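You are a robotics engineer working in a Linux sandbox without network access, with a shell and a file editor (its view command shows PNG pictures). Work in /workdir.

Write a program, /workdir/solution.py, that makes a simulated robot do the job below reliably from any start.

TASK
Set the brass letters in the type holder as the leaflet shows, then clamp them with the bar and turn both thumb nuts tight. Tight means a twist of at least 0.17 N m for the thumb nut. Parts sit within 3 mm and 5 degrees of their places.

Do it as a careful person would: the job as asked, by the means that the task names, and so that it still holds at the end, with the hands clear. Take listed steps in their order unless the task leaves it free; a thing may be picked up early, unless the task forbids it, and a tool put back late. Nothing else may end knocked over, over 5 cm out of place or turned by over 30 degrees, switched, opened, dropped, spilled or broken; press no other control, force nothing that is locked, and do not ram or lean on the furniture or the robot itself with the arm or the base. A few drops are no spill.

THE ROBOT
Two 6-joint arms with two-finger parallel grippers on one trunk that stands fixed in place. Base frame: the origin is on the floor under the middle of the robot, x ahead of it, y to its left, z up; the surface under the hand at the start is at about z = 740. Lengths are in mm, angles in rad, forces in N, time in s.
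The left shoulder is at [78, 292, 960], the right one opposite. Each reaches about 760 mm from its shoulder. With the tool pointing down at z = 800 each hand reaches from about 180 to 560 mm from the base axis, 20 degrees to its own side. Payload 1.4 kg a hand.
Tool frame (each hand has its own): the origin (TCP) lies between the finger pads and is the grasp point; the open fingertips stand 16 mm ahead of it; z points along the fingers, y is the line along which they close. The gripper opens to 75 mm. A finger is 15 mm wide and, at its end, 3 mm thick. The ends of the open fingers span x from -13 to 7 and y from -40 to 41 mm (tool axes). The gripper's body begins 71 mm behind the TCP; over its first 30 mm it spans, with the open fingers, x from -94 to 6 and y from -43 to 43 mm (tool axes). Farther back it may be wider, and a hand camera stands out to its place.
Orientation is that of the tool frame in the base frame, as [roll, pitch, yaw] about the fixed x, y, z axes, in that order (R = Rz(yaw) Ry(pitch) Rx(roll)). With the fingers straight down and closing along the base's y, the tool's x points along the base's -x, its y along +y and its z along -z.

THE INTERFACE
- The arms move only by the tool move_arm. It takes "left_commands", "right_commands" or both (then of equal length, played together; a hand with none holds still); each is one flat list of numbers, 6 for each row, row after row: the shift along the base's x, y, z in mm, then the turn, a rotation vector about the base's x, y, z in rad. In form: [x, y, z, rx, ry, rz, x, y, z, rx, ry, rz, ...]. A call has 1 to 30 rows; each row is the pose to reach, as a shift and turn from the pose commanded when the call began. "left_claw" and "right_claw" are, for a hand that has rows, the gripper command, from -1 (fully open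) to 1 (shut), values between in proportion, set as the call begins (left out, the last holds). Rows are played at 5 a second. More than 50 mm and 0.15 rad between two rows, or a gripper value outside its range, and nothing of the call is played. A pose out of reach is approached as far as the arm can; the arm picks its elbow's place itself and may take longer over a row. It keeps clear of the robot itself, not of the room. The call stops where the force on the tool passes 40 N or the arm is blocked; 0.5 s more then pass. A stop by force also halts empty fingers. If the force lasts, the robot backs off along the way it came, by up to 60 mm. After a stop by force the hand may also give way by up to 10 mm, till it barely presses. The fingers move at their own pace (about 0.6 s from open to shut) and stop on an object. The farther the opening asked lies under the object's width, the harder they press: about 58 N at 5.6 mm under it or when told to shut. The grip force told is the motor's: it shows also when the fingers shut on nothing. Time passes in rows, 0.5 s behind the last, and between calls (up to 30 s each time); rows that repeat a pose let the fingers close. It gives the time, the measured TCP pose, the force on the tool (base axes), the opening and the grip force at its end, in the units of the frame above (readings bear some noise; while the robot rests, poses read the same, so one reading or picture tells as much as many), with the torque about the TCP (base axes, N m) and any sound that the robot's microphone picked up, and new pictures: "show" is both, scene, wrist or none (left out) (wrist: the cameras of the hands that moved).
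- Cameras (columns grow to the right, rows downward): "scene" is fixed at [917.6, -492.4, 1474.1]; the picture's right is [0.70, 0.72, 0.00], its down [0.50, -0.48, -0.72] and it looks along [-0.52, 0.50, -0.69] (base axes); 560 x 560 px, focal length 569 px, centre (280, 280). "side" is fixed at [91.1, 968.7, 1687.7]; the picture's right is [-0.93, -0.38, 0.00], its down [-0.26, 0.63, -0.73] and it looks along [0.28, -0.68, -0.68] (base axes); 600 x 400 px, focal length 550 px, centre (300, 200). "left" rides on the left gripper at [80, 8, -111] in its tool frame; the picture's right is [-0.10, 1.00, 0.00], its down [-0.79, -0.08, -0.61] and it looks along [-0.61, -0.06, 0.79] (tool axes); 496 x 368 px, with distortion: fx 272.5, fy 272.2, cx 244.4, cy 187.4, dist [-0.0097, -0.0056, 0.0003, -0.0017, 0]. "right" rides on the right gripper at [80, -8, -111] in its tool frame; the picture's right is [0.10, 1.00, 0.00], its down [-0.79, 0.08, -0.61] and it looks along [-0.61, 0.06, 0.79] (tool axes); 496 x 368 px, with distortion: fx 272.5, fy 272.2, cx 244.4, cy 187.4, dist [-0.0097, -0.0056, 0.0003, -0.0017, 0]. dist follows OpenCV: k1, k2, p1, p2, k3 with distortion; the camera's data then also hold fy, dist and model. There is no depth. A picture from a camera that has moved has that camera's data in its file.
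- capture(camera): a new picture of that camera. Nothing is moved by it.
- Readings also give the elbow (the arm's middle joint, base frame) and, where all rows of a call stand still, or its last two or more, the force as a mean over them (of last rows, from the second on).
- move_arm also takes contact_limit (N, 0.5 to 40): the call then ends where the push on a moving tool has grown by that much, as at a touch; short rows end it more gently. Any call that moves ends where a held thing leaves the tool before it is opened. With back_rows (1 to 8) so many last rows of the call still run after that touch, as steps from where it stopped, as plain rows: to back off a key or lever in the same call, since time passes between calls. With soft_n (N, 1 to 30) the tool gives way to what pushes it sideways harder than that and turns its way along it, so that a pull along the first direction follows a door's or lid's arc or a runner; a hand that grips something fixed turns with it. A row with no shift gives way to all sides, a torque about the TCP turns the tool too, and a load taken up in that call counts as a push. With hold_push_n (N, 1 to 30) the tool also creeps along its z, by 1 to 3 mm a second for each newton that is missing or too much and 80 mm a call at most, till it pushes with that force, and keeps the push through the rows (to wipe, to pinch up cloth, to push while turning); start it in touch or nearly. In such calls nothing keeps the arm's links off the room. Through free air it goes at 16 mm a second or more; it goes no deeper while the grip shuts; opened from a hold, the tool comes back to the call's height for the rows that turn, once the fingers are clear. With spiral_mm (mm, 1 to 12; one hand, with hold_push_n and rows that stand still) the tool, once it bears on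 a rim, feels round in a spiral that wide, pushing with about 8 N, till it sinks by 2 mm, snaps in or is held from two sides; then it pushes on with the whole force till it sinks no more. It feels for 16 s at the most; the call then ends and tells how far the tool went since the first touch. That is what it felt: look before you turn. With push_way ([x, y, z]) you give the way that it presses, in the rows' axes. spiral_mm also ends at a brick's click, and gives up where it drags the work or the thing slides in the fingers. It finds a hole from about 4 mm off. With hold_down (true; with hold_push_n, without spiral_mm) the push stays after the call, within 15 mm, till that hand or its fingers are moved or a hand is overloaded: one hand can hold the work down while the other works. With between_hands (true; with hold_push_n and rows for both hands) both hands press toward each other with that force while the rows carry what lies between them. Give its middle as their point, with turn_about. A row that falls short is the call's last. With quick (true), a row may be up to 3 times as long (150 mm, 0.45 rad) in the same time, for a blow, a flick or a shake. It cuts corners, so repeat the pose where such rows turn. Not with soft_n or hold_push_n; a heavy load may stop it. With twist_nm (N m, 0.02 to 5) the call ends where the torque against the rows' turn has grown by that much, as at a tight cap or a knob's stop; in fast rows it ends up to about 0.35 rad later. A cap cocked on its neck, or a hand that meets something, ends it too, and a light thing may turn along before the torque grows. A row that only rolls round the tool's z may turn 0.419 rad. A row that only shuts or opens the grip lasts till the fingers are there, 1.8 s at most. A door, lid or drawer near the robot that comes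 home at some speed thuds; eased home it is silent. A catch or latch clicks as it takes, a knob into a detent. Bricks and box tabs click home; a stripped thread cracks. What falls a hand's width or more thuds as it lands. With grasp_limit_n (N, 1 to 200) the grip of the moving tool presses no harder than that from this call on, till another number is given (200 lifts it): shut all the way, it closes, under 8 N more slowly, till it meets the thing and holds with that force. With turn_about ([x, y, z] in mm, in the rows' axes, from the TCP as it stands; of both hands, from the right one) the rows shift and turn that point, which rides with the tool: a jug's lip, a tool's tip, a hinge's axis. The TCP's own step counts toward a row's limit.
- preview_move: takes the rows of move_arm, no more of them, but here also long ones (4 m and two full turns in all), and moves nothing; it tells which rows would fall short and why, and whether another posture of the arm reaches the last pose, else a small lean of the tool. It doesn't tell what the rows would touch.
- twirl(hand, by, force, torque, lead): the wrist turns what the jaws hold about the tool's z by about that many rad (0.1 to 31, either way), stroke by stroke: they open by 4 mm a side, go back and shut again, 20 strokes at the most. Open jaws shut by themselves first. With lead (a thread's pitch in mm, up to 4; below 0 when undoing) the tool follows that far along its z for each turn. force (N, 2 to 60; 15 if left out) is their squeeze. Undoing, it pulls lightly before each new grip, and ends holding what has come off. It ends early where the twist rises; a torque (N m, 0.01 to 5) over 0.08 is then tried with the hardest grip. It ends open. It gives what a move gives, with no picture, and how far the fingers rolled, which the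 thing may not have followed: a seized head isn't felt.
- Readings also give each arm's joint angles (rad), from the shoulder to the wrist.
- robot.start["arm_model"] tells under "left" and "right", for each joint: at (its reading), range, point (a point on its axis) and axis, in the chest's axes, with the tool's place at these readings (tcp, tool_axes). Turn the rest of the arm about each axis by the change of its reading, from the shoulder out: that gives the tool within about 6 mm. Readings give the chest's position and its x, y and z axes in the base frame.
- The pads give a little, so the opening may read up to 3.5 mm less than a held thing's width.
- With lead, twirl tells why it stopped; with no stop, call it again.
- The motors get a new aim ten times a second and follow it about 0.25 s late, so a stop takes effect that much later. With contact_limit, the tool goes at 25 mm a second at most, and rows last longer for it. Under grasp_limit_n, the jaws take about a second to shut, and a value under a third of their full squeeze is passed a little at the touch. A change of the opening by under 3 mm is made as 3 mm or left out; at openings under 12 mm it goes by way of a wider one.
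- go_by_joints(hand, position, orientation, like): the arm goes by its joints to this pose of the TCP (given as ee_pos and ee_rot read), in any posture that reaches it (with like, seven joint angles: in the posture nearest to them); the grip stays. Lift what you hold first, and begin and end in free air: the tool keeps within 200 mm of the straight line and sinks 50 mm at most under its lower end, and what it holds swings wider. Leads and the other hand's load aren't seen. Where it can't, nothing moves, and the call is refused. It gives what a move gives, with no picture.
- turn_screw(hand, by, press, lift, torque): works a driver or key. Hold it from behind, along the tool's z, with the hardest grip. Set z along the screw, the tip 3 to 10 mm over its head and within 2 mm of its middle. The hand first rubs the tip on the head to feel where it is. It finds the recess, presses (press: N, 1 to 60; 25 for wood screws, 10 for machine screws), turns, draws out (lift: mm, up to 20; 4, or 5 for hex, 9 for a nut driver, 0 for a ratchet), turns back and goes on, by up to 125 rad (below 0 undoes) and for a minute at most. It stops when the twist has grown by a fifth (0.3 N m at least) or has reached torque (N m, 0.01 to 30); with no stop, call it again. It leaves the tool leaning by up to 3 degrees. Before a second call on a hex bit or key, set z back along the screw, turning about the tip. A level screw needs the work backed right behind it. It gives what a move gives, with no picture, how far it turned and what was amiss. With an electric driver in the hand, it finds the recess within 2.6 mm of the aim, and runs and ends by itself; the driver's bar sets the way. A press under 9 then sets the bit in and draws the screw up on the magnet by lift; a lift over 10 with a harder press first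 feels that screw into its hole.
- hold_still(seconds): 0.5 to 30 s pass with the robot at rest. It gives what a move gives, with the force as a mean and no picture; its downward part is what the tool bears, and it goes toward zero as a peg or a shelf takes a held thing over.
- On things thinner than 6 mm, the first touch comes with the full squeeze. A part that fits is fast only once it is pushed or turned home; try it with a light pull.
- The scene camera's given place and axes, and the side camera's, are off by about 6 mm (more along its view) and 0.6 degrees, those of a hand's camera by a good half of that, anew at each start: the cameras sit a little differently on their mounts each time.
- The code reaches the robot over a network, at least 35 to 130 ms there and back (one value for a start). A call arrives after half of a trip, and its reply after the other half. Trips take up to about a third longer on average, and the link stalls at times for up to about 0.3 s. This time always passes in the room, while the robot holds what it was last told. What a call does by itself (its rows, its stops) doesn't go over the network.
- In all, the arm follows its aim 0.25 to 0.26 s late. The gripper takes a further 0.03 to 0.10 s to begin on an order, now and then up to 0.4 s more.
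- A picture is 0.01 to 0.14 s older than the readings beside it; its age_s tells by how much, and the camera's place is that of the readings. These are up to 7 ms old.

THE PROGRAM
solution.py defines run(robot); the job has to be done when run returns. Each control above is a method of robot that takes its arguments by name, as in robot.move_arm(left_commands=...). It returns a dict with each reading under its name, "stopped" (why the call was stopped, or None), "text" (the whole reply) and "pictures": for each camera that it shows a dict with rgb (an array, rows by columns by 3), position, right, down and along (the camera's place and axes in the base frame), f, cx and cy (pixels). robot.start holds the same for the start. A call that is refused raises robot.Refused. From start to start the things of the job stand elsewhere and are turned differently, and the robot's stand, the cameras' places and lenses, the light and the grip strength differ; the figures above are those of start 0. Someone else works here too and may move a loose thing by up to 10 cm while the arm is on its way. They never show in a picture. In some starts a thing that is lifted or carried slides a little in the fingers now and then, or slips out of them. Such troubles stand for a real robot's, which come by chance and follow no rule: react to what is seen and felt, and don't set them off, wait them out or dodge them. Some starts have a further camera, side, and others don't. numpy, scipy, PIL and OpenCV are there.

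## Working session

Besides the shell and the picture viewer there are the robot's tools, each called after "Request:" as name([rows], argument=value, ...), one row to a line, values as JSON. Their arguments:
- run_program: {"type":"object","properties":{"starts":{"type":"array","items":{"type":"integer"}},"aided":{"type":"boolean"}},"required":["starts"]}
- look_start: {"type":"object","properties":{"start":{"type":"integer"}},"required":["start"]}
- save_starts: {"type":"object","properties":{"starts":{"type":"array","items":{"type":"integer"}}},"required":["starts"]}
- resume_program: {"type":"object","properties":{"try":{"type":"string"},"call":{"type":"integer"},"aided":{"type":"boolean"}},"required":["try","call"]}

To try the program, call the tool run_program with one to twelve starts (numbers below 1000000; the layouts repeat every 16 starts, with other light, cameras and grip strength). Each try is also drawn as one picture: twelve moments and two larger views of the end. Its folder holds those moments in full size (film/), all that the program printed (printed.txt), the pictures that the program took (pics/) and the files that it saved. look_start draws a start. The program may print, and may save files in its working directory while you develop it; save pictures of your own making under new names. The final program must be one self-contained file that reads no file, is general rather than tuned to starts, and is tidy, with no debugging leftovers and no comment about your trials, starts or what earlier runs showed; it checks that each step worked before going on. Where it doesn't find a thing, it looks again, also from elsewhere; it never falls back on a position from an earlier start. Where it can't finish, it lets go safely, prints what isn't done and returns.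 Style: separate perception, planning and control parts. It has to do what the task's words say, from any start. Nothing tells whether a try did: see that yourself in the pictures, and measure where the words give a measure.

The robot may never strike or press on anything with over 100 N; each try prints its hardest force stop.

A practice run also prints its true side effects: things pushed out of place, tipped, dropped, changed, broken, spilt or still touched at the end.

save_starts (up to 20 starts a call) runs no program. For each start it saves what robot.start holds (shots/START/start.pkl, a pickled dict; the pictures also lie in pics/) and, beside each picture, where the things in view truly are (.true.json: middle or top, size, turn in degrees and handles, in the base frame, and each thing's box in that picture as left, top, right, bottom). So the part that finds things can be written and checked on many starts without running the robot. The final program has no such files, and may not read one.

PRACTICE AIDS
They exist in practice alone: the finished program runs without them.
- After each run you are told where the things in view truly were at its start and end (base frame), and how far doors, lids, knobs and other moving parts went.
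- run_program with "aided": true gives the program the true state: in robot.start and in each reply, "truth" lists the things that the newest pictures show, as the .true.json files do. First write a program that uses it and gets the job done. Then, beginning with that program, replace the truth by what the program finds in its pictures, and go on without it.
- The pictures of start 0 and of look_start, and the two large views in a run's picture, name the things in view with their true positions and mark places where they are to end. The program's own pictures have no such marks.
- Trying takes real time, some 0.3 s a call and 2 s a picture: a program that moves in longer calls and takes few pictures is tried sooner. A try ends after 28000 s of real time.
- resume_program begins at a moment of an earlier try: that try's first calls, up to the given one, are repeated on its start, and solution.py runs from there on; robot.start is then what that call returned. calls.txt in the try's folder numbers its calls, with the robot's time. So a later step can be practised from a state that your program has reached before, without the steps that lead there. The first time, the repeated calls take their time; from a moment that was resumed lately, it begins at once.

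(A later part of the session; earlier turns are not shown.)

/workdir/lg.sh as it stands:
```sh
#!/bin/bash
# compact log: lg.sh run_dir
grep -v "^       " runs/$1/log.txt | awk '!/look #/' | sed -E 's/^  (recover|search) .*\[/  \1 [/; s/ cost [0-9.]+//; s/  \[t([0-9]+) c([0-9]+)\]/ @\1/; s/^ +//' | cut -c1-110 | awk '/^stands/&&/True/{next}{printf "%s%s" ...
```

Request:
run_program(starts=[58,59,60,61,62,63,64,65,66,67,68,69])

```text
start 58: the program ran to its end; ended at 2407 s after 1425 calls; force stops 0; side effects: none; picture: runs/047_start58/film.png
truly, at the start (base frame, mm): type holder middle [430.0, -105.0, 758.0], turned -90.0 degrees; letter o block middle [530.0, 291.0, 763.0], turned 7.0 degrees; letter r block middle [476.0, 177.0, 763.0], turned 99.0 degrees; letter r block middle [497.0, -320.0, 763.0], turned -90.0 degrees; letter a block middle [485.0, 282.0, 763.0], turned -156.0 degrees; letter v block middle [302.0, -320.0, 763.0], turned -90.0 degrees; letter e block middle [527.0, 143.0, 763.0], turned 3.0 degrees; letter l block middle [231.0, 107.0, 755.0], turned 83.0 degrees; letter a block middle [242.0, 190.0, 755.0], turned 59.0 degrees; letter t block middle [367.0, -320.0, 763.0], turned -90.0 degrees; letter e block middle [493.0, 229.0, 763.0], turned -84.0 degrees; letter l block middle [228.0, 149.0, 755.0], turned 104.0 degrees; letter i block middle [279.0, 334.0, 746.0], turned 12.0 degrees; letter e block middle [393.0, 146.0, 763.0], turned 104.0 degrees; letter r block middle [487.0, -544.0, 755.0], turned -127.0 degrees; clamp bar middle [400.0, -470.0, 760.0], turned 0.0 degrees
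truly, at the end (base frame, mm): type holder middle [430.0, -105.0, 758.0], turned -90.0 degrees; letter o block middle [451.0, -165.0, 763.0], turned -90.0 degrees; letter r block middle [476.0, 177.0, 763.0], turned 99.0 degrees; letter r block middle [451.0, -144.0, 763.0], turned -90.0 degrees; letter a block middle [451.0, -104.0, 763.0], turned -90.0 degrees; letter v block middle [451.0, -83.0, 763.0], turned -90.0 degrees; letter e block middle [409.0, -120.0, 763.0], turned -90.0 degrees; letter l block middle [451.0, -45.0, 763.0], turned -90.0 degrees; letter a block middle [409.0, -159.0, 763.0], turned -90.0 degrees; letter t block middle [409.0, -139.0, 763.0], turned -90.0 degrees; letter e block middle [451.0, -63.0, 763.0], turned -90.0 degrees; letter l block middle [409.0, -103.0, 763.0], turned -90.0 degrees; letter i block middle [413.0, -86.0, 765.0], turned -86.0 degrees; letter e block middle [393.0, 146.0, 763.0], turned 104.0 degrees; letter r block middle [451.0, -124.0, 763.0], turned -90.0 degrees; clamp bar middle [400.0, -470.0, 760.0], turned 0.0 degrees
Not done: setting IER of ATELIER; laying the bar; tightening the right nut; tightening the left nut.
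END t2408 call 1425 mishaps 3 rows ['ORRAVEL', 'ATEL'] bar(388,-479,759) E!(400,138,763) F!(443,111,763) R!(484,167,763) P!(313,17

start 59: the program ran to its end; ended at 1994 s after 1125 calls; force stops 0; side effects: none; picture: runs/047_start59/film.png
truly, at the start (base frame, mm): type holder middle [430.0, -105.0, 758.0], turned -90.0 degrees; letter o block middle [371.0, 292.0, 763.0], turned 31.0 degrees; letter r block middle [256.0, 136.0, 763.0], turned 5.0 degrees; letter r block middle [497.0, -320.0, 763.0], turned -90.0 degrees; letter a block middle [532.0, 295.0, 755.0], turned -87.0 degrees; letter v block middle [302.0, -320.0, 763.0], turned -90.0 degrees; letter e block middle [482.0, 131.0, 763.0], turned -155.0 degrees; letter l block middle [249.0, 199.0, 763.0], turned 0.0 degrees; letter a block middle [307.0, 123.0, 763.0], turned -10.0 degrees; letter t block middle [367.0, -320.0, 763.0], turned -90.0 degrees; letter e block middle [365.0, 74.0, 763.0], turned 164.0 degrees; letter l block middle [336.0, 177.0, 763.0], turned 122.0 degrees; letter i block middle [292.0, 53.0, 746.0], turned 155.0 degrees; letter e block middle [434.0, 162.0, 763.0], turned -42.0 degrees; letter r block middle [395.0, -551.0, 755.0], turned -20.0 degrees; clamp bar middle [400.0, -470.0, 760.0], turned 0.0 degrees
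truly, at the end (base frame, mm): type holder middle [430.0, -105.0, 758.0], turned -90.0 degrees; letter o block middle [451.0, -165.0, 763.0], turned -90.0 degrees; letter r block middle [409.0, -54.0, 763.0], turned -90.0 degrees; letter r block middle [451.0, -144.0, 763.0], turned -90.0 degrees; letter a block middle [409.0, -159.0, 763.0], turned -90.0 degrees; letter v block middle [451.0, -83.0, 763.0], turned -90.0 degrees; letter e block middle [408.0, -73.0, 763.0], turned -90.0 degrees; letter l block middle [409.0, -103.0, 763.0], turned -90.0 degrees; letter a block middle [451.0, -104.0, 763.0], turned -90.0 degrees; letter t block middle [409.0, -139.0, 763.0], turned -90.0 degrees; letter e block middle [451.0, -63.0, 763.0], turned -90.0 degrees; letter l block middle [451.0, -45.0, 763.0], turned -91.0 degrees; letter i block middle [409.0, -88.0, 763.0], turned -90.0 degrees; letter e block middle [409.0, -121.0, 763.0], turned -90.0 degrees; letter r block middle [451.0, -124.0, 763.0], turned -90.0 degrees; clamp bar middle [430.0, -106.0, 763.0], turned 90.0 degrees
The type is set and clamped.
END t1994 call 1125 mishaps 2 rows ['ORRAVEL', 'ATELIER'] P!(290,191,763) F!(411,110,763)

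start 60: the program ran to its end; ended at 1980 s after 1096 calls; force stops 0; side effects: none; picture: runs/047_start60/film.png
truly, at the start (base frame, mm): type holder middle [380.0, -55.0, 758.0], turned -90.0 degrees; letter o block middle [210.0, 345.0, 763.0], turned -43.0 degrees; letter r block middle [377.0, 242.0, 763.0], turned -121.0 degrees; letter r block middle [403.0, -502.0, 755.0], turned 167.0 degrees; letter a block middle [434.0, 331.0, 763.0], turned -118.0 degrees; letter v block middle [252.0, -270.0, 763.0], turned -90.0 degrees; letter e block middle [180.0, 249.0, 755.0], turned -57.0 degrees; letter l block middle [318.0, 235.0, 763.0], turned -90.0 degrees; letter a block middle [487.0, 219.0, 763.0], turned -48.0 degrees; letter t block middle [317.0, -270.0, 763.0], turned -90.0 degrees; letter e block middle [465.0, 284.0, 763.0], turned -37.0 degrees; letter l block middle [250.0, 192.0, 763.0], turned 22.0 degrees; letter i block middle [519.0, 313.0, 746.0], turned -136.0 degrees; letter e block middle [441.0, 234.0, 763.0], turned -29.0 degrees; letter r block middle [382.0, -270.0, 763.0], turned -90.0 degrees; clamp bar middle [350.0, -420.0, 760.0], turned 0.0 degrees
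truly, at the end (base frame, mm): type holder middle [380.0, -55.0, 758.0], turned -90.0 degrees; letter o block middle [401.0, -115.0, 763.0], turned 90.0 degrees; letter r block middle [401.0, -74.0, 763.0], turned -90.0 degrees; letter r block middle [401.0, -94.0, 763.0], turned -90.0 degrees; letter a block middle [359.0, -109.0, 763.0], turned -90.0 degrees; letter v block middle [401.0, -33.0, 763.0], turned -90.0 degrees; letter e block middle [359.0, -22.0, 763.0], turned -90.0 degrees; letter l block middle [401.0, 4.0, 763.0], turned -90.0 degrees; letter a block middle [401.0, -54.0, 763.0], turned -90.0 degrees; letter t block middle [359.0, -89.0, 763.0], turned -90.0 degrees; letter e block middle [359.0, -70.0, 763.0], turned -90.0 degrees; letter l block middle [359.0, -53.0, 763.0], turned -90.0 degrees; letter i block middle [359.0, -38.0, 763.0], turned -90.0 degrees; letter e block middle [401.0, -13.0, 763.0], turned -90.0 degrees; letter r block middle [359.0, -3.0, 763.0], turned -90.0 degrees; clamp bar middle [379.0, -55.0, 763.0], turned 90.0 degrees
The type is set and clamped.
END t1980 call 1096 mishaps 7 rows ['ORRAVEL', 'ATELIER'] F!(388,168,763) P!(258,235,763)

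start 61: the program ran to its end; ended at 2316 s after 1252 calls; force stops 0; side effects: none; picture: runs/047_start61/film.png
truly, at the start (base frame, mm): type holder middle [380.0, -55.0, 758.0], turned -90.0 degrees; letter o block middle [178.0, 261.0, 750.0], turned 129.0 degrees; letter r block middle [321.0, 246.0, 763.0], turned -28.0 degrees; letter r block middle [447.0, -270.0, 763.0], turned -90.0 degrees; letter a block middle [421.0, 299.0, 763.0], turned -44.0 degrees; letter v block middle [252.0, -270.0, 763.0], turned -90.0 degrees; letter e block middle [397.0, 247.0, 763.0], turned -33.0 degrees; letter l block middle [435.0, 167.0, 763.0], turned 21.0 degrees; letter a block middle [177.0, 178.0, 750.0], turned -2.0 degrees; letter t block middle [193.0, -489.0, 755.0], turned 178.0 degrees; letter e block middle [342.0, 135.0, 763.0], turned -69.0 degrees; letter l block middle [179.0, 221.0, 755.0], turned 99.0 degrees; letter i block middle [283.0, 271.0, 763.0], turned 149.0 degrees; letter e block middle [517.0, 224.0, 749.0], turned -168.0 degrees; letter r block middle [417.0, -505.0, 755.0], turned 19.0 degrees; clamp bar middle [350.0, -420.0, 760.0], turned 0.0 degrees
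truly, at the end (base frame, mm): type holder middle [380.0, -55.0, 758.0], turned -90.0 degrees; letter o block middle [401.0, -115.0, 763.0], turned -90.0 degrees; letter r block middle [401.0, -74.0, 763.0], turned -90.0 degrees; letter r block middle [401.0, -94.0, 763.0], turned -90.0 degrees; letter a block middle [401.0, -54.0, 763.0], turned -90.0 degrees; letter v block middle [401.0, -33.0, 763.0], turned -90.0 degrees; letter e block middle [401.0, -13.0, 763.0], turned -90.0 degrees; letter l block middle [401.0, 4.0, 763.0], turned -90.0 degrees; letter a block middle [359.0, -109.0, 763.0], turned -90.0 degrees; letter t block middle [359.0, -89.0, 763.0], turned -90.0 degrees; letter e block middle [359.0, -70.0, 763.0], turned -90.0 degrees; letter l block middle [359.0, -53.0, 763.0], turned -90.0 degrees; letter i block middle [359.0, -38.0, 763.0], turned 90.0 degrees; letter e block middle [359.0, -22.0, 763.0], turned -90.0 degrees; letter r block middle [359.0, -3.0, 763.0], turned -90.0 degrees; clamp bar middle [380.0, -56.0, 763.0], turned 90.0 degrees
The type is set and clamped.
END t2316 call 1252 mishaps 4 rows ['ORRAVEL', 'ATELIER'] F!(387,158,763) P!(259,230,763)

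start 62: the program ran to its end; ended at 1521 s after 893 calls; force stops 0; side effects: none; picture: runs/047_start62/film.png
truly, at the start (base frame, mm): type holder middle [480.0, -5.0, 758.0], turned -90.0 degrees; letter o block middle [463.0, 434.0, 750.0], turned -10.0 degrees; letter r block middle [532.0, 209.0, 763.0], turned 140.0 degrees; letter r block middle [547.0, -220.0, 763.0], turned -90.0 degrees; letter a block middle [505.0, 383.0, 763.0], turned -108.0 degrees; letter v block middle [352.0, -220.0, 763.0], turned -90.0 degrees; letter e block middle [277.0, 259.0, 755.0], turned -157.0 degrees; letter l block middle [395.0, 260.0, 763.0], turned -115.0 degrees; letter a block middle [523.0, 285.0, 763.0], turned 1.0 degrees; letter t block middle [281.0, -245.0, 755.0], turned -81.0 degrees; letter e block middle [536.0, 146.0, 749.0], turned -99.0 degrees; letter l block middle [593.0, 195.0, 763.0], turned 120.0 degrees; letter i block middle [446.0, 307.0, 763.0], turned 69.0 degrees; letter e block middle [592.0, 241.0, 763.0], turned -105.0 degrees; letter r block middle [482.0, -220.0, 763.0], turned -90.0 degrees; clamp bar middle [450.0, -370.0, 760.0], turned 0.0 degrees
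truly, at the end (base frame, mm): type holder middle [480.0, -5.0, 758.0], turned -90.0 degrees; letter o block middle [334.0, 101.0, 755.0], turned 128.0 degrees; letter r block middle [532.0, 209.0, 763.0], turned 140.0 degrees; letter r block middle [547.0, -220.0, 763.0], turned -90.0 degrees; letter a block middle [505.0, 383.0, 763.0], turned -108.0 degrees; letter v block middle [352.0, -220.0, 763.0], turned -90.0 degrees; letter e block middle [277.0, 259.0, 755.0], turned -157.0 degrees; letter l block middle [395.0, 260.0, 763.0], turned -115.0 degrees; letter a block middle [523.0, 285.0, 763.0], turned 1.0 degrees; letter t block middle [271.0, -317.0, 755.0], turned -79.0 degrees; letter e block middle [332.0, 103.0, 780.0], turned 148.0 degrees; letter l block middle [593.0, 195.0, 763.0], turned 120.0 degrees; letter i block middle [446.0, 307.0, 763.0], turned 69.0 degrees; letter e block middle [592.0, 241.0, 763.0], turned -105.0 degrees; letter r block middle [482.0, -220.0, 763.0], turned -90.0 degrees; clamp bar middle [450.0, -370.0, 760.0], turned 0.0 degrees
Not done: setting ORRAVEL of ORRAVEL; setting ATELIER of ATELIER; laying the bar; tightening the right nut; tightening the left nu
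END t1521 call 893 mishaps 0 rows ['', ''] bar(449,-373,760) L(399,257,763) I!(450,304,763) F!(490,215,763) A!(527,281,763) R!(536

start 63: the program ran to its end; ended at 2606 s after 1415 calls; force stops 0; side effects: none; picture: runs/047_start63/film.png
truly, at the start (base frame, mm): type holder middle [430.0, -105.0, 758.0], turned -90.0 degrees; letter o block middle [277.0, 280.0, 763.0], turned 99.0 degrees; letter r block middle [303.0, 120.0, 763.0], turned -90.0 degrees; letter r block middle [483.0, -550.0, 755.0], turned -167.0 degrees; letter a block middle [345.0, 277.0, 763.0], turned -92.0 degrees; letter v block middle [237.0, -391.0, 758.0], turned -115.0 degrees; letter e block middle [364.0, 173.0, 763.0], turned 164.0 degrees; letter l block middle [572.0, 158.0, 748.0], turned -158.0 degrees; letter a block middle [465.0, 160.0, 763.0], turned -141.0 degrees; letter t block middle [367.0, -320.0, 763.0], turned -90.0 degrees; letter e block middle [512.0, 209.0, 763.0], turned -160.0 degrees; letter l block middle [234.0, 99.0, 755.0], turned 57.0 degrees; letter i block middle [374.0, 45.0, 746.0], turned 104.0 degrees; letter e block middle [215.0, 166.0, 750.0], turned 100.0 degrees; letter r block middle [432.0, -320.0, 763.0], turned -90.0 degrees; clamp bar middle [400.0, -470.0, 760.0], turned 0.0 degrees
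truly, at the end (base frame, mm): type holder middle [430.0, -105.0, 758.0], turned -90.0 degrees; letter o block middle [451.0, -165.0, 763.0], turned 90.0 degrees; letter r block middle [451.0, -124.0, 763.0], turned -90.0 degrees; letter r block middle [409.0, -53.0, 763.0], turned -90.0 degrees; letter a block middle [451.0, -104.0, 763.0], turned -90.0 degrees; letter v block middle [451.0, -83.0, 763.0], turned -90.0 degrees; letter e block middle [451.0, -63.0, 763.0], turned -90.0 degrees; letter l block middle [409.0, -103.0, 763.0], turned -90.0 degrees; letter a block middle [409.0, -159.0, 763.0], turned -90.0 degrees; letter t block middle [409.0, -139.0, 763.0], turned -90.0 degrees; letter e block middle [409.0, -120.0, 763.0], turned -90.0 degrees; letter l block middle [451.0, -46.0, 763.0], turned -90.0 degrees; letter i block middle [409.0, -88.0, 763.0], turned -90.0 degrees; letter e block middle [409.0, -72.0, 763.0], turned -90.0 degrees; letter r block middle [451.0, -144.0, 763.0], turned -90.0 degrees; clamp bar middle [429.0, -105.0, 763.0], turned 90.0 degrees
The type is set and clamped.
END t2606 call 1415 mishaps 3 rows ['ORRAVEL', 'ATELIER'] F!(437,128,763) P!(305,191,763)

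start 64: the program ran to its end; ended at 2428 s after 1298 calls; force stops 0; side effects: none; picture: runs/047_start64/film.png
truly, at the start (base frame, mm): type holder middle [480.0, -5.0, 758.0], turned -90.0 degrees; letter o block middle [311.0, 354.0, 763.0], turned 70.0 degrees; letter r block middle [412.0, 258.0, 763.0], turned -102.0 degrees; letter r block middle [547.0, -220.0, 763.0], turned -90.0 degrees; letter a block middle [536.0, 395.0, 763.0], turned -89.0 degrees; letter v block middle [352.0, -220.0, 763.0], turned -90.0 degrees; letter e block middle [618.0, 265.0, 749.0], turned 98.0 degrees; letter l block middle [413.0, 293.0, 763.0], turned -91.0 degrees; letter a block middle [537.0, 218.0, 763.0], turned -90.0 degrees; letter t block middle [417.0, -220.0, 763.0], turned -90.0 degrees; letter e block middle [324.0, 152.0, 750.0], turned -7.0 degrees; letter l block middle [264.0, 256.0, 750.0], turned 110.0 degrees; letter i block middle [464.0, 436.0, 746.0], turned -51.0 degrees; letter e block middle [529.0, 256.0, 763.0], turned -138.0 degrees; letter r block middle [482.0, -220.0, 763.0], turned -90.0 degrees; clamp bar middle [450.0, -370.0, 760.0], turned 0.0 degrees
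truly, at the end (base frame, mm): type holder middle [480.0, -5.0, 758.0], turned -90.0 degrees; letter o block middle [501.0, -65.0, 763.0], turned -90.0 degrees; letter r block middle [501.0, -24.0, 763.0], turned -90.0 degrees; letter r block middle [459.0, 46.0, 763.0], turned -90.0 degrees; letter a block middle [459.0, -59.0, 763.0], turned -90.0 degrees; letter v block middle [501.0, 17.0, 763.0], turned -90.0 degrees; letter e block middle [459.0, 27.0, 763.0], turned -90.0 degrees; letter l block middle [501.0, 54.0, 763.0], turned -90.0 degrees; letter a block middle [501.0, -4.0, 763.0], turned -90.0 degrees; letter t block middle [459.0, -39.0, 763.0], turned -90.0 degrees; letter e block middle [459.0, -21.0, 763.0], turned -90.0 degrees; letter l block middle [459.0, -3.0, 763.0], turned -90.0 degrees; letter i block middle [459.0, 12.0, 763.0], turned -90.0 degrees; letter e block middle [501.0, 37.0, 763.0], turned -90.0 degrees; letter r block middle [501.0, -44.0, 763.0], turned -90.0 degrees; clamp bar middle [480.0, -6.0, 763.0], turned 90.0 degrees
The type is set and clamped.
END t2428 call 1298 mishaps 3 rows ['ORRAVEL', 'ATELIER'] F!(476,230,763) P!(346,296,763)

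start 65: the program ran to its end; ended at 2289 s after 1228 calls; force stops 0; side effects: none; picture: runs/047_start65/film.png
truly, at the start (base frame, mm): type holder middle [380.0, -55.0, 758.0], turned -90.0 degrees; letter o block middle [264.0, 304.0, 763.0], turned 100.0 degrees; letter r block middle [449.0, 175.0, 763.0], turned -152.0 degrees; letter r block middle [447.0, -270.0, 763.0], turned -90.0 degrees; letter a block middle [496.0, 355.0, 755.0], turned 179.0 degrees; letter v block middle [252.0, -270.0, 763.0], turned -90.0 degrees; letter e block middle [173.0, 232.0, 749.0], turned -37.0 degrees; letter l block middle [309.0, 152.0, 763.0], turned 141.0 degrees; letter a block middle [235.0, 191.0, 763.0], turned 39.0 degrees; letter t block middle [181.0, -336.0, 755.0], turned -50.0 degrees; letter e block middle [343.0, 341.0, 763.0], turned 161.0 degrees; letter l block middle [214.0, 155.0, 763.0], turned -99.0 degrees; letter i block middle [208.0, 300.0, 763.0], turned 179.0 degrees; letter e block middle [344.0, 219.0, 763.0], turned -101.0 degrees; letter r block middle [382.0, -270.0, 763.0], turned -90.0 degrees; clamp bar middle [350.0, -420.0, 760.0], turned 0.0 degrees
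truly, at the end (base frame, mm): type holder middle [380.0, -55.0, 758.0], turned -90.0 degrees; letter o block middle [401.0, -115.0, 763.0], turned 90.0 degrees; letter r block middle [359.0, -3.0, 763.0], turned -90.0 degrees; letter r block middle [401.0, -74.0, 763.0], turned -90.0 degrees; letter a block middle [358.0, -109.0, 763.0], turned -90.0 degrees; letter v block middle [401.0, -33.0, 763.0], turned -90.0 degrees; letter e block middle [359.0, -22.0, 763.0], turned -90.0 degrees; letter l block middle [359.0, -53.0, 763.0], turned -90.0 degrees; letter a block middle [401.0, -54.0, 763.0], turned -90.0 degrees; letter t block middle [359.0, -89.0, 763.0], turned -90.0 degrees; letter e block middle [359.0, -70.0, 763.0], turned -90.0 degrees; letter l block middle [401.0, 5.0, 763.0], turned -90.0 degrees; letter i block middle [359.0, -38.0, 763.0], turned -90.0 degrees; letter e block middle [401.0, -13.0, 763.0], turned -90.0 degrees; letter r block middle [401.0, -94.0, 763.0], turned -90.0 degrees; clamp bar middle [379.0, -56.0, 763.0], turned 90.0 degrees
The type is set and clamped.
END t2289 call 1228 mishaps 10 rows ['ORRAVEL', 'ATELIER'] F!(385,166,763) P!(256,234,763)

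start 66: the program ran to its end; ended at 2578 s after 1355 calls; force stops 0; side effects: none; picture: runs/047_start66/film.png
truly, at the start (base frame, mm): type holder middle [530.0, -5.0, 758.0], turned -90.0 degrees; letter o block middle [382.0, 335.0, 763.0], turned -170.0 degrees; letter r block middle [403.0, 220.0, 763.0], turned -90.0 degrees; letter r block middle [397.0, -459.0, 755.0], turned -74.0 degrees; letter a block middle [586.0, 424.0, 750.0], turned -57.0 degrees; letter v block middle [532.0, -453.0, 755.0], turned 13.0 degrees; letter e block middle [643.0, 297.0, 763.0], turned -98.0 degrees; letter l block middle [573.0, 274.0, 763.0], turned 79.0 degrees; letter a block middle [365.0, 287.0, 763.0], turned -179.0 degrees; letter t block middle [467.0, -220.0, 763.0], turned -90.0 degrees; letter e block middle [399.0, 180.0, 763.0], turned 166.0 degrees; letter l block middle [471.0, 250.0, 763.0], turned 120.0 degrees; letter i block middle [473.0, 140.0, 746.0], turned -28.0 degrees; letter e block middle [607.0, 219.0, 763.0], turned 28.0 degrees; letter r block middle [532.0, -220.0, 763.0], turned -90.0 degrees; clamp bar middle [500.0, -370.0, 760.0], turned 0.0 degrees
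truly, at the end (base frame, mm): type holder middle [530.0, -5.0, 758.0], turned -90.0 degrees; letter o block middle [551.0, -65.0, 763.0], turned -90.0 degrees; letter r block middle [551.0, -24.0, 763.0], turned -90.0 degrees; letter r block middle [509.0, 46.0, 763.0], turned -90.0 degrees; letter a block middle [508.0, -59.0, 763.0], turned -90.0 degrees; letter v block middle [551.0, 17.0, 763.0], turned -90.0 degrees; letter e block middle [509.0, 27.0, 763.0], turned -90.0 degrees; letter l block middle [509.0, -3.0, 763.0], turned -90.0 degrees; letter a block middle [551.0, -4.0, 763.0], turned -90.0 degrees; letter t block middle [509.0, -39.0, 763.0], turned -90.0 degrees; letter e block middle [509.0, -21.0, 763.0], turned -90.0 degrees; letter l block middle [551.0, 54.0, 763.0], turned -90.0 degrees; letter i block middle [509.0, 12.0, 763.0], turned 90.0 degrees; letter e block middle [551.0, 37.0, 763.0], turned -90.0 degrees; letter r block middle [551.0, -44.0, 763.0], turned -90.0 degrees; clamp bar middle [529.0, -6.0, 763.0], turned 90.0 degrees
The type is set and clamped.
END t2578 call 1355 mishaps 5 rows ['ORRAVEL', 'ATELIER'] F!(533,221,763) P!(402,287,763)

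start 67: the program ran to its end; ended at 1908 s after 1036 calls; force stops 0; side effects: none; picture: runs/047_start67/film.png
truly, at the start (base frame, mm): type holder middle [380.0, -5.0, 758.0], turned -90.0 degrees; letter o block middle [421.0, 327.0, 763.0], turned 94.0 degrees; letter r block middle [398.0, 227.0, 763.0], turned 38.0 degrees; letter r block middle [256.0, -435.0, 755.0], turned 105.0 degrees; letter a block middle [279.0, 332.0, 763.0], turned -130.0 degrees; letter v block middle [190.0, -242.0, 755.0], turned -13.0 degrees; letter e block middle [542.0, 258.0, 755.0], turned 82.0 degrees; letter l block middle [209.0, 233.0, 763.0], turned -2.0 degrees; letter a block middle [301.0, 267.0, 763.0], turned -64.0 degrees; letter t block middle [192.0, -292.0, 755.0], turned -87.0 degrees; letter e block middle [371.0, 362.0, 763.0], turned 26.0 degrees; letter l block middle [282.0, 217.0, 763.0], turned -89.0 degrees; letter i block middle [306.0, 130.0, 750.0], turned 4.0 degrees; letter e block middle [448.0, 260.0, 763.0], turned 102.0 degrees; letter r block middle [383.0, -220.0, 763.0], turned -90.0 degrees; clamp bar middle [350.0, -370.0, 760.0], turned 0.0 degrees
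truly, at the end (base frame, mm): type holder middle [380.0, -5.0, 758.0], turned -90.0 degrees; letter o block middle [401.0, -65.0, 763.0], turned -90.0 degrees; letter r block middle [359.0, 47.0, 763.0], turned -90.0 degrees; letter r block middle [401.0, -24.0, 763.0], turned -90.0 degrees; letter a block middle [359.0, -59.0, 763.0], turned -90.0 degrees; letter v block middle [401.0, 17.0, 763.0], turned -90.0 degrees; letter e block middle [359.0, -20.0, 763.0], turned -90.0 degrees; letter l block middle [359.0, -3.0, 763.0], turned -90.0 degrees; letter a block middle [401.0, -4.0, 763.0], turned -90.0 degrees; letter t block middle [359.0, -39.0, 763.0], turned -90.0 degrees; letter e block middle [401.0, 37.0, 763.0], turned -90.0 degrees; letter l block middle [401.0, 54.0, 763.0], turned -90.0 degrees; letter i block middle [359.0, 12.0, 763.0], turned 90.0 degrees; letter e block middle [359.0, 28.0, 763.0], turned -90.0 degrees; letter r block middle [401.0, -44.0, 763.0], turned -90.0 degrees; clamp bar middle [380.0, -6.0, 763.0], turned 90.0 degrees
The type is set and clamped.
END t1908 call 1036 mishaps 0 rows ['ORRAVEL', 'ATELIER'] P!(221,277,763) F!(351,211,763)

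start 68: the program ran to its end; ended at 2457 s after 1264 calls; force stops 0; side effects: none; picture: runs/047_start68/film.png
truly, at the start (base frame, mm): type holder middle [530.0, -5.0, 758.0], turned -90.0 degrees; letter o block middle [544.0, 435.0, 750.0], turned 157.0 degrees; letter r block middle [597.0, 263.0, 763.0], turned -131.0 degrees; letter r block middle [597.0, -220.0, 763.0], turned -90.0 degrees; letter a block middle [597.0, 311.0, 763.0], turned 134.0 degrees; letter v block middle [402.0, -220.0, 763.0], turned -90.0 degrees; letter e block middle [535.0, 257.0, 763.0], turned 37.0 degrees; letter l block middle [439.0, 254.0, 763.0], turned 87.0 degrees; letter a block middle [480.0, 279.0, 763.0], turned -44.0 degrees; letter t block middle [467.0, -220.0, 763.0], turned -90.0 degrees; letter e block middle [560.0, 357.0, 763.0], turned 11.0 degrees; letter l block middle [327.0, 202.0, 755.0], turned 43.0 degrees; letter i block middle [419.0, 140.0, 750.0], turned 173.0 degrees; letter e block middle [367.0, 296.0, 763.0], turned -165.0 degrees; letter r block middle [548.0, -459.0, 755.0], turned -126.0 degrees; clamp bar middle [500.0, -370.0, 760.0], turned 0.0 degrees
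truly, at the end (base frame, mm): type holder middle [530.0, -5.0, 758.0], turned -90.0 degrees; letter o block middle [551.0, -65.0, 763.0], turned -90.0 degrees; letter r block middle [509.0, 47.0, 763.0], turned -90.0 degrees; letter r block middle [550.0, -24.0, 763.0], turned -90.0 degrees; letter a block middle [509.0, -59.0, 763.0], turned -90.0 degrees; letter v block middle [551.0, 17.0, 763.0], turned -90.0 degrees; letter e block middle [509.0, -21.0, 763.0], turned -90.0 degrees; letter l block middle [509.0, -3.0, 763.0], turned -90.0 degrees; letter a block middle [551.0, -4.0, 763.0], turned -90.0 degrees; letter t block middle [509.0, -39.0, 763.0], turned -90.0 degrees; letter e block middle [551.0, 37.0, 763.0], turned -90.0 degrees; letter l block middle [551.0, 54.0, 763.0], turned -90.0 degrees; letter i block middle [509.0, 12.0, 763.0], turned -90.0 degrees; letter e block middle [509.0, 27.0, 763.0], turned -90.0 degrees; letter r block middle [551.0, -44.0, 763.0], turned -90.0 degrees; clamp bar middle [530.0, -5.0, 763.0], turned 90.0 degrees
The type is set and clamped.
END t2457 call 1264 mishaps 3 rows ['ORRAVEL', 'ATELIER'] F!(540,219,763) P!(409,285,763)

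start 69: the program ran to its end; ended at 2293 s after 1265 calls; force stops 0; side effects: none; picture: runs/047_start69/film.png
truly, at the start (base frame, mm): type holder middle [480.0, -105.0, 758.0], turned -90.0 degrees; letter o block middle [353.0, 250.0, 763.0], turned -90.0 degrees; letter r block middle [353.0, 120.0, 763.0], turned -90.0 degrees; letter r block middle [547.0, -320.0, 763.0], turned -90.0 degrees; letter a block middle [423.0, 234.0, 763.0], turned 98.0 degrees; letter v block middle [458.0, -539.0, 755.0], turned 65.0 degrees; letter e block middle [534.0, 109.0, 763.0], turned 65.0 degrees; letter l block middle [523.0, 190.0, 763.0], turned -144.0 degrees; letter a block middle [586.0, 170.0, 763.0], turned 93.0 degrees; letter t block middle [282.0, -400.0, 755.0], turned 120.0 degrees; letter e block middle [416.0, 45.0, 750.0], turned 166.0 degrees; letter l block middle [308.0, 184.0, 763.0], turned -169.0 degrees; letter i block middle [413.0, 292.0, 763.0], turned -128.0 degrees; letter e block middle [424.0, 127.0, 763.0], turned 60.0 degrees; letter r block middle [482.0, -320.0, 763.0], turned -90.0 degrees; clamp bar middle [450.0, -470.0, 760.0], turned 0.0 degrees
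truly, at the end (base frame, mm): type holder middle [480.0, -105.0, 758.0], turned -90.0 degrees; letter o block middle [501.0, -165.0, 763.0], turned -90.0 degrees; letter r block middle [459.0, -53.0, 763.0], turned -90.0 degrees; letter r block middle [501.0, -124.0, 763.0], turned -90.0 degrees; letter a block middle [501.0, -104.0, 763.0], turned -90.0 degrees; letter v block middle [501.0, -83.0, 763.0], turned -90.0 degrees; letter e block middle [458.0, -120.0, 763.0], turned -90.0 degrees; letter l block middle [459.0, -103.0, 763.0], turned -90.0 degrees; letter a block middle [458.0, -159.0, 763.0], turned -90.0 degrees; letter t block middle [458.0, -139.0, 763.0], turned -90.0 degrees; letter e block middle [459.0, -72.0, 763.0], turned -90.0 degrees; letter l block middle [501.0, -45.0, 763.0], turned -90.0 degrees; letter i block middle [458.0, -88.0, 763.0], turned 90.0 degrees; letter e block middle [501.0, -63.0, 763.0], turned -90.0 degrees; letter r block middle [501.0, -144.0, 763.0], turned -90.0 degrees; clamp bar middle [479.0, -106.0, 763.0], turned 90.0 degrees
The type is set and clamped.
END t2293 call 1265 mishaps 3 rows ['ORRAVEL', 'ATELIER'] F!(482,116,763) P!(352,181,763)
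```

```bash
cd /workdir; ./lg.sh 047_start62 | grep -v "^preview" | sed -E 's/search \[t[0-9]+ c[0-9]+\]/S/' | tr '\n' '|' | cut -c1-4200
```

```text
take_stock  @72|inspect lump?(534,148,753) @95; inspect lump?(466,432,753) @109; inspect V?(468,433,750 t96) @114; inspect lump?(686,184,753) @118; inspect V?(468,431,750 t96) @124; inspect lump?(540,144,753) @129; inspect lump?(684,183,753) @162; inspect lump?(353,-279,761) @180; survey done t187 [ 482.1   -7.9   -0.   456.7  279.9    0.   449.4 -298.    -0. ]|L!(399,258,763) I!(449,305,763) F(490,216,763) R!(535,207,763) A!(510,381,763) E!(595,239,763) L!(596,192,763)|S|S|S|inspect lump?(538,138,753) @200; inspect L?(539,143,748 t90) @205; inspect L?(540,143,748 t90) @209; pick V?(467,428,750 t96) left w22  @220; close_in [-2.2 -0.2 -1.4] x1 [ 1.4  0.1 -0.1]|put [332.1  97.5 742.8] tilt 15 @245|S|inspect lump?(335,97,753) @267; S|S|inspect lump?(339,103,753) @288; inspect I!(449,305,763) @300; inspect I!(450,304,763) @304; inspect T!(281,-246,755) @312; S|S|S|S|S|S|inspect lump?(339,102,753) @351; inspect T(270,-317,755) @363; pick I(542,147,747 t90) left w18  @369; put [347.8 107.4 746.5] tilt 90 @399|inspect lump?(706,210,753) @415; inspect T?(349,109,755 t180) @421; inspect lump?(347,108,753) @427; inspect lump?(333,95,753) @437; inspect T?(382,109,750 t90) @445; S|S|S|S|inspect lump?(340,110,753) @467; S|inspect lump?(330,108,753) @474; S|S|inspect lump?(675,180,753) @487; take_stock  @492|inspect lump?(332,103,753) @513; inspect T?(342,104,755 t180) @523; inspect T?(339,102,755 t180) @529; inspect T?(378,107,750 t90) @566; inspect lump?(354,-282,761) @577; inspect lump?(335,56,753) @587; inspect V?(338,110,750 t96) @591; proofread  @596|inspect lump?(319,131,753) @603; inspect A!(527,281,763) @609; inspect T(270,-318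,755) @613; inspect T(270,-318,755) @623; inspect F(490,215,763) @638; inspect lump?(335,94,753) @649; inspect P(359,278,763) @654; inspect R(483,-222,763) @658; inspect A!(527,281,763) @668; S|S|S|S|S|S|S|S|S|S|S|S|S|S|S|S|S|S|S|S|inspect lump?(326,106,753) @817; inspect lump?(348,107,753) @831; S|inspect lump?(330,107,753) @838; S|S|inspect lump?(333,95,753) @856; S|S|take_stock  @876|inspect lump?(331,102,753) @903; inspect I?(344,106,755 t180) @913; inspect lump?(343,104,753) @920; inspect T?(377,106,750 t90) @958; inspect lump?(333,57,753) @969; proofread  @975|inspect lump?(317,129,753) @979; inspect A!(527,281,763) @984; inspect P(359,278,763) @988; inspect F(490,215,763) @993; inspect lump?(509,387,761) @997; S|S|S|S|S|S|inspect R(483,-222,763) @1020; inspect T(270,-318,755) @1030; inspect T(270,-318,755) @1044; S|S|S|S|inspect lump?(342,95,753) @1085; S|inspect lump?(329,95,753) @1093; S|inspect lump?(330,90,753) @1099; S|S|inspect lump?(329,105,753) @1112; S|inspect lump?(333,104,753) @1120; S|S|S|S|S|S|S|S|S|S|take_stock  @1172|inspect lump?(333,103,753) @1199; inspect nut?(347,106,752 t90) @1208; inspect lump?(337,100,753) @1214; inspect lump?(382,108,753) @1218; inspect lump?(351,-278,761) @1251; proofread  @1266|inspect lump?(318,133,753) @1272; inspect A!(527,281,763) @1278; inspect P(359,278,763) @1282; inspect R(483,-222,763) @1286; inspect A!(527,281,763) @1296; S|S|inspect lump?(327,105,753) @1323; inspect nut?(348,107,752 t90) @1336; inspect lump?(316,79,753) @1345; S|inspect lump?(329,104,753) @1355; S|S|inspect lump?(333,95,753) @1370; inspect T?(341,104,755 t180) @1374; inspect lump?(324,78,753) @1378; S|S|inspect lump?(340,110,753) @1400; inspect I(449,305,763) @1412; inspect A(527,282,763) @1416; inspect R!(534,205,763) @1420; inspect lump?(699,175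,753) @1423; inspect T(270,-318,755) @1427; inspect T(270,-318,755) @1439; inspect A!(510,380,763) @1454; inspect lump?(599,234,761) @1466; S|S|inspect lump?(346,96,753) @1476; S|S|S|inspect lump?(335,96,753) @1493; S|inspect V(353,-221,763) @1501; inspect R(548,-223,763) @1510; Not done: setting ORRAVEL of ORRAVEL; setting ATELIER of ATELIER; laying the bar; tightening the right nut; ti|END t1521 call 893 mishaps 0 rows ['', ''] bar(449,-373,760) L(399,257,763) I!(450,304,763) F!(490,215,763) A!|
```

```bash
cd /workdir && ./lg.sh 047_start58 | grep -v "^preview" | sed -E 's/search \[t[0-9]+ c[0-9]+\]/S/' | tr '\n' '|' | grep -o "seat T.*" | cut -c1-3600
```

```text
seat T @690|pick E!(534,136,763) left w18 last @712; seat E @731|pick L!(236,146,755) left w18  @754; put [295.   0. 740.] tilt 0 @769|pick L!(295,1,755) right w18 last @781; seat L @803|pick I(291,329,747 t90) left w18  @826; put [295.  -56.2 741.7] tilt 15 @846|pick I!(298,-56,755) right w18 last @864; seat I @886|stands I False 0.44 [0.1 6.3] -0.7|stands I False 0.16 [-0.  -1.6] 1.0|proofread  @923|stands O False nan [0. 0.] 0.0|stands O False nan [0. 0.] 0.0|stands L False nan [0. 0.] 0.0|make_room nut(418,-96,768 t90) @929|pick I(403,-95,764) right w13 last @929; close_in [-2.4 -2.7  2.5] x3 [-1.8 -2.5  1.9]|shut to 0.0|Trying again: the right hand did not get hold of the I.; recover [t952 c575]; make_room nut(418,-96,768 t90) @960|inspect nut(418,-96,768 t90) @960; make_room nut(418,-96,768 t90) @968|inspect nut(418,-96,768 t90) @968; make_room nut(418,-96,768 t90) @976|pick lump?(418,-96,769) right w38 last @976; close_in [0.9 5.2 4.2] x3 [0.7 3.5 3.2]|put [295.   0. 740.] tilt 0 @999|inspect I?(294,-9,746 t90) @1010; inspect I?(295,-7,746 t90) @1017; inspect I?(295,-9,746 t90) @1024; pick I?(295,-7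,746 t90) left w18  @1031; put [295.  -56.2 741.7] tilt 15 @1056|inspect I!(300,-57,755) @1071; pick I!(299,-61,755) right w18 last @1085; seat I @1103|stands I False 0.37 [0.6 6.6] -6.3|stands I False 0.25 [ 0.1 -1.2] 2.0|proofread  @1148|stands O False nan [0. 0.] 0.0|stands O False nan [0. 0.] 0.0|stands L False nan [0. 0.] 0.0|inspect I(403,-95,763) @1154; inspect nut?(416,-95,768 t90) @1156; inspect nut?(416,-95,768 t90) @1160; inspect L?(414,-94,766 t96) @1169; inspect L?(414,-94,766 t96) @1180; S|S|S|S|S|S|S|S|S|S|S|S|S|S|S|S|S|S|S|S|S|take_stock  @1314|proofread  @1368|stands O False nan [0. 0.] 0.0|stands O False nan [0. 0.] 0.0|stands A False nan [0. 0.] 0.0|inspect nut?(410,-94,768 t90) @1376; inspect nut?(410,-94,768 t90) @1380; inspect P(313,177,763) @1388; S|S|S|S|S|S|S|S|S|S|S|inspect R(484,167,763) @1462; inspect P(313,177,763) @1476; inspect E(401,138,763) @1481; inspect P!(313,177,763) @1485; S|S|S|S|S|S|S|S|S|S|S|S|S|S|S|S|S|S|S|S|take_stock  @1677|proofread  @1729|stands O False nan [0. 0.] 0.0|stands O False nan [0. 0.] 0.0|stands A False nan [0. 0.] 0.0|inspect nut?(412,-93,768 t90) @1737; inspect nut?(412,-93,768 t90) @1741; inspect I?(413,-94,762 t90) @1749; inspect P(313,177,763) @1755; S|S|S|S|S|S|inspect E(400,138,763) @1797; inspect P(313,177,763) @1808; inspect P!(313,177,763) @1812; S|S|S|S|S|S|S|S|S|S|S|S|S|S|S|S|S|S|S|S|S|S|S|S|S|take_stock  @2028|proofread  @2085|stands O False nan [0. 0.] 0.0|stands O False nan [0. 0.] 0.0|stands A False -0.25 [-0.1  6. ] 0.6|inspect I?(415,-94,766 t96) @2093; S|inspect P(313,177,763) @2103; S|S|S|S|S|S|S|S|S|S|S|S|S|S|S|S|S|S|S|S|S|S|S|S|S|S|inspect E(400,138,763) @2329; inspect P(313,177,763) @2340; inspect P!(313,177,763) @2344; S|S|S|S|S|S|Not done: setting IER of ATELIER; laying the bar; tightening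 the right nut; tightening the left nut.|END t2408 call 1425 mishaps 3 rows ['ORRAVEL', 'ATEL'] bar(388,-479,759) E!(400,138,763) F!(443,111,763) R!(48|
```

```bash
cd /workdir && ls && wc -l src/*.py && cat build.sh && cat e4.py e5.py e6.py
```

```text
__pycache__
b1.py
b2.py
b3.py
build.sh
c1.py
c2.py
c3.py
c4.py
colours.pkl
d1.py
d2.py
d3.py
d4.py
dev
e1.py
e2.py
e3.py
e4.py
e5.py
e6.py
e7.py
f1.py
f10.py
f11.py
f2.py
f3.py
f4.py
f5.py
f6.py
f7.py
f8.py
f9.py
final_a.txt
final_b.txt
fit1.pkl
fit1.py
fit2.py
fit3.pkl
fit3.py
fit4.py
g1.pkl
g1.py
g2.pkl
g2.py
g3.pkl
g3.py
g4.py
g5.py
g6.py
g7.py
g8.py
g9.py
h1.py
h2.py
h3.py
h4.py
h5.py
h6.py
h7.py
h8.py
h9.py
k1.py
k2.py
k3.py
l1.pkl
l2.pkl
lg.sh
log.txt
mkds.py
mont.py
n1.py
n2.py
n3.py
n4.py
n5.py
n6.py
o1.txt
o2.txt
p1.py
p2.py
p3.py
p4.py
pics
q1.py
q2.py
q3.py
q4.py
runs
s1.py
shots
sm.sh
solution.py
src
start0
t1.py
t10.py
t11.py
t12.py
t13.py
t14.py
t2.py
t3.py
t4.py
t5.py
t6.py
t7.py
t8.py
t9.py
tl.sh
truth.py
u1.py
u2.py
u3.py
u4.py
u5.py
v1.py
v2.py
v3.py
v4.py
vr.py
vw.py
w1.py
w2.py
w3.py
w4.py
   156 src/10_base.py
   113 src/20_kit.py
   125 src/25_shape.py
   422 src/30_view.py
   259 src/35_fit.py
   474 src/45_world.py
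    83 src/50_space.py
    49 src/55_route.py
   336 src/60_grasp.py
   204 src/70_hand.py
   213 src/80_skills.py
   267 src/85_work.py
   292 src/90_job.py
  2993 total
#!/bin/bash
# build.sh [experiment.py]  -> solution.py
cd /workdir; python - "$@" <<'P'
import runpy,ast,builtins,glob,sys
text='\n\n\n'.join(open(f).read().strip('\n') for f in sorted(glob.glob('src/[1-9]*.py'))+sys.argv[1:])+'\n'
open('solution.py','w').write(text)
g=runpy.run_path('solution.py');t=ast.parse(text)
stored={n.id for n in ast.walk(t) if isinstance(n,ast.Name) and isinstance(n.ctx,ast.Store)}|{a.arg for a in ast.walk(t) if isinstance(a,ast.arg)}|{n.name for n in ast.walk(t) if isinstance(n,(ast.FunctionDef,ast.ExceptHandler))}
print('built; undefined:',{n.id for n in ast.walk(t) if isinstance(n,ast.Name)}-stored-set(g)-set(dir(builtins)))
P
def run(robot):go(Job(Proxy(robot)))
def run(robot):
    LIMIT[0]=760;w=restore(robot,'040_start1009',332);VERBOSE[0]=True
    print(things());w.attempt(w.take_stock);print(things());go(w)
def run(robot):
    D=pickle.load(open('/workdir/runs/040_start1009/rec.pkl','rb'))
    p=Proxy(robot,88);p.start=D['start']
    w=Job(p);w.setbacks=1;LIMIT[0]=760
    for h in w.hands.values():h.read(robot.start);h.forget_aim()
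    go(w)
```

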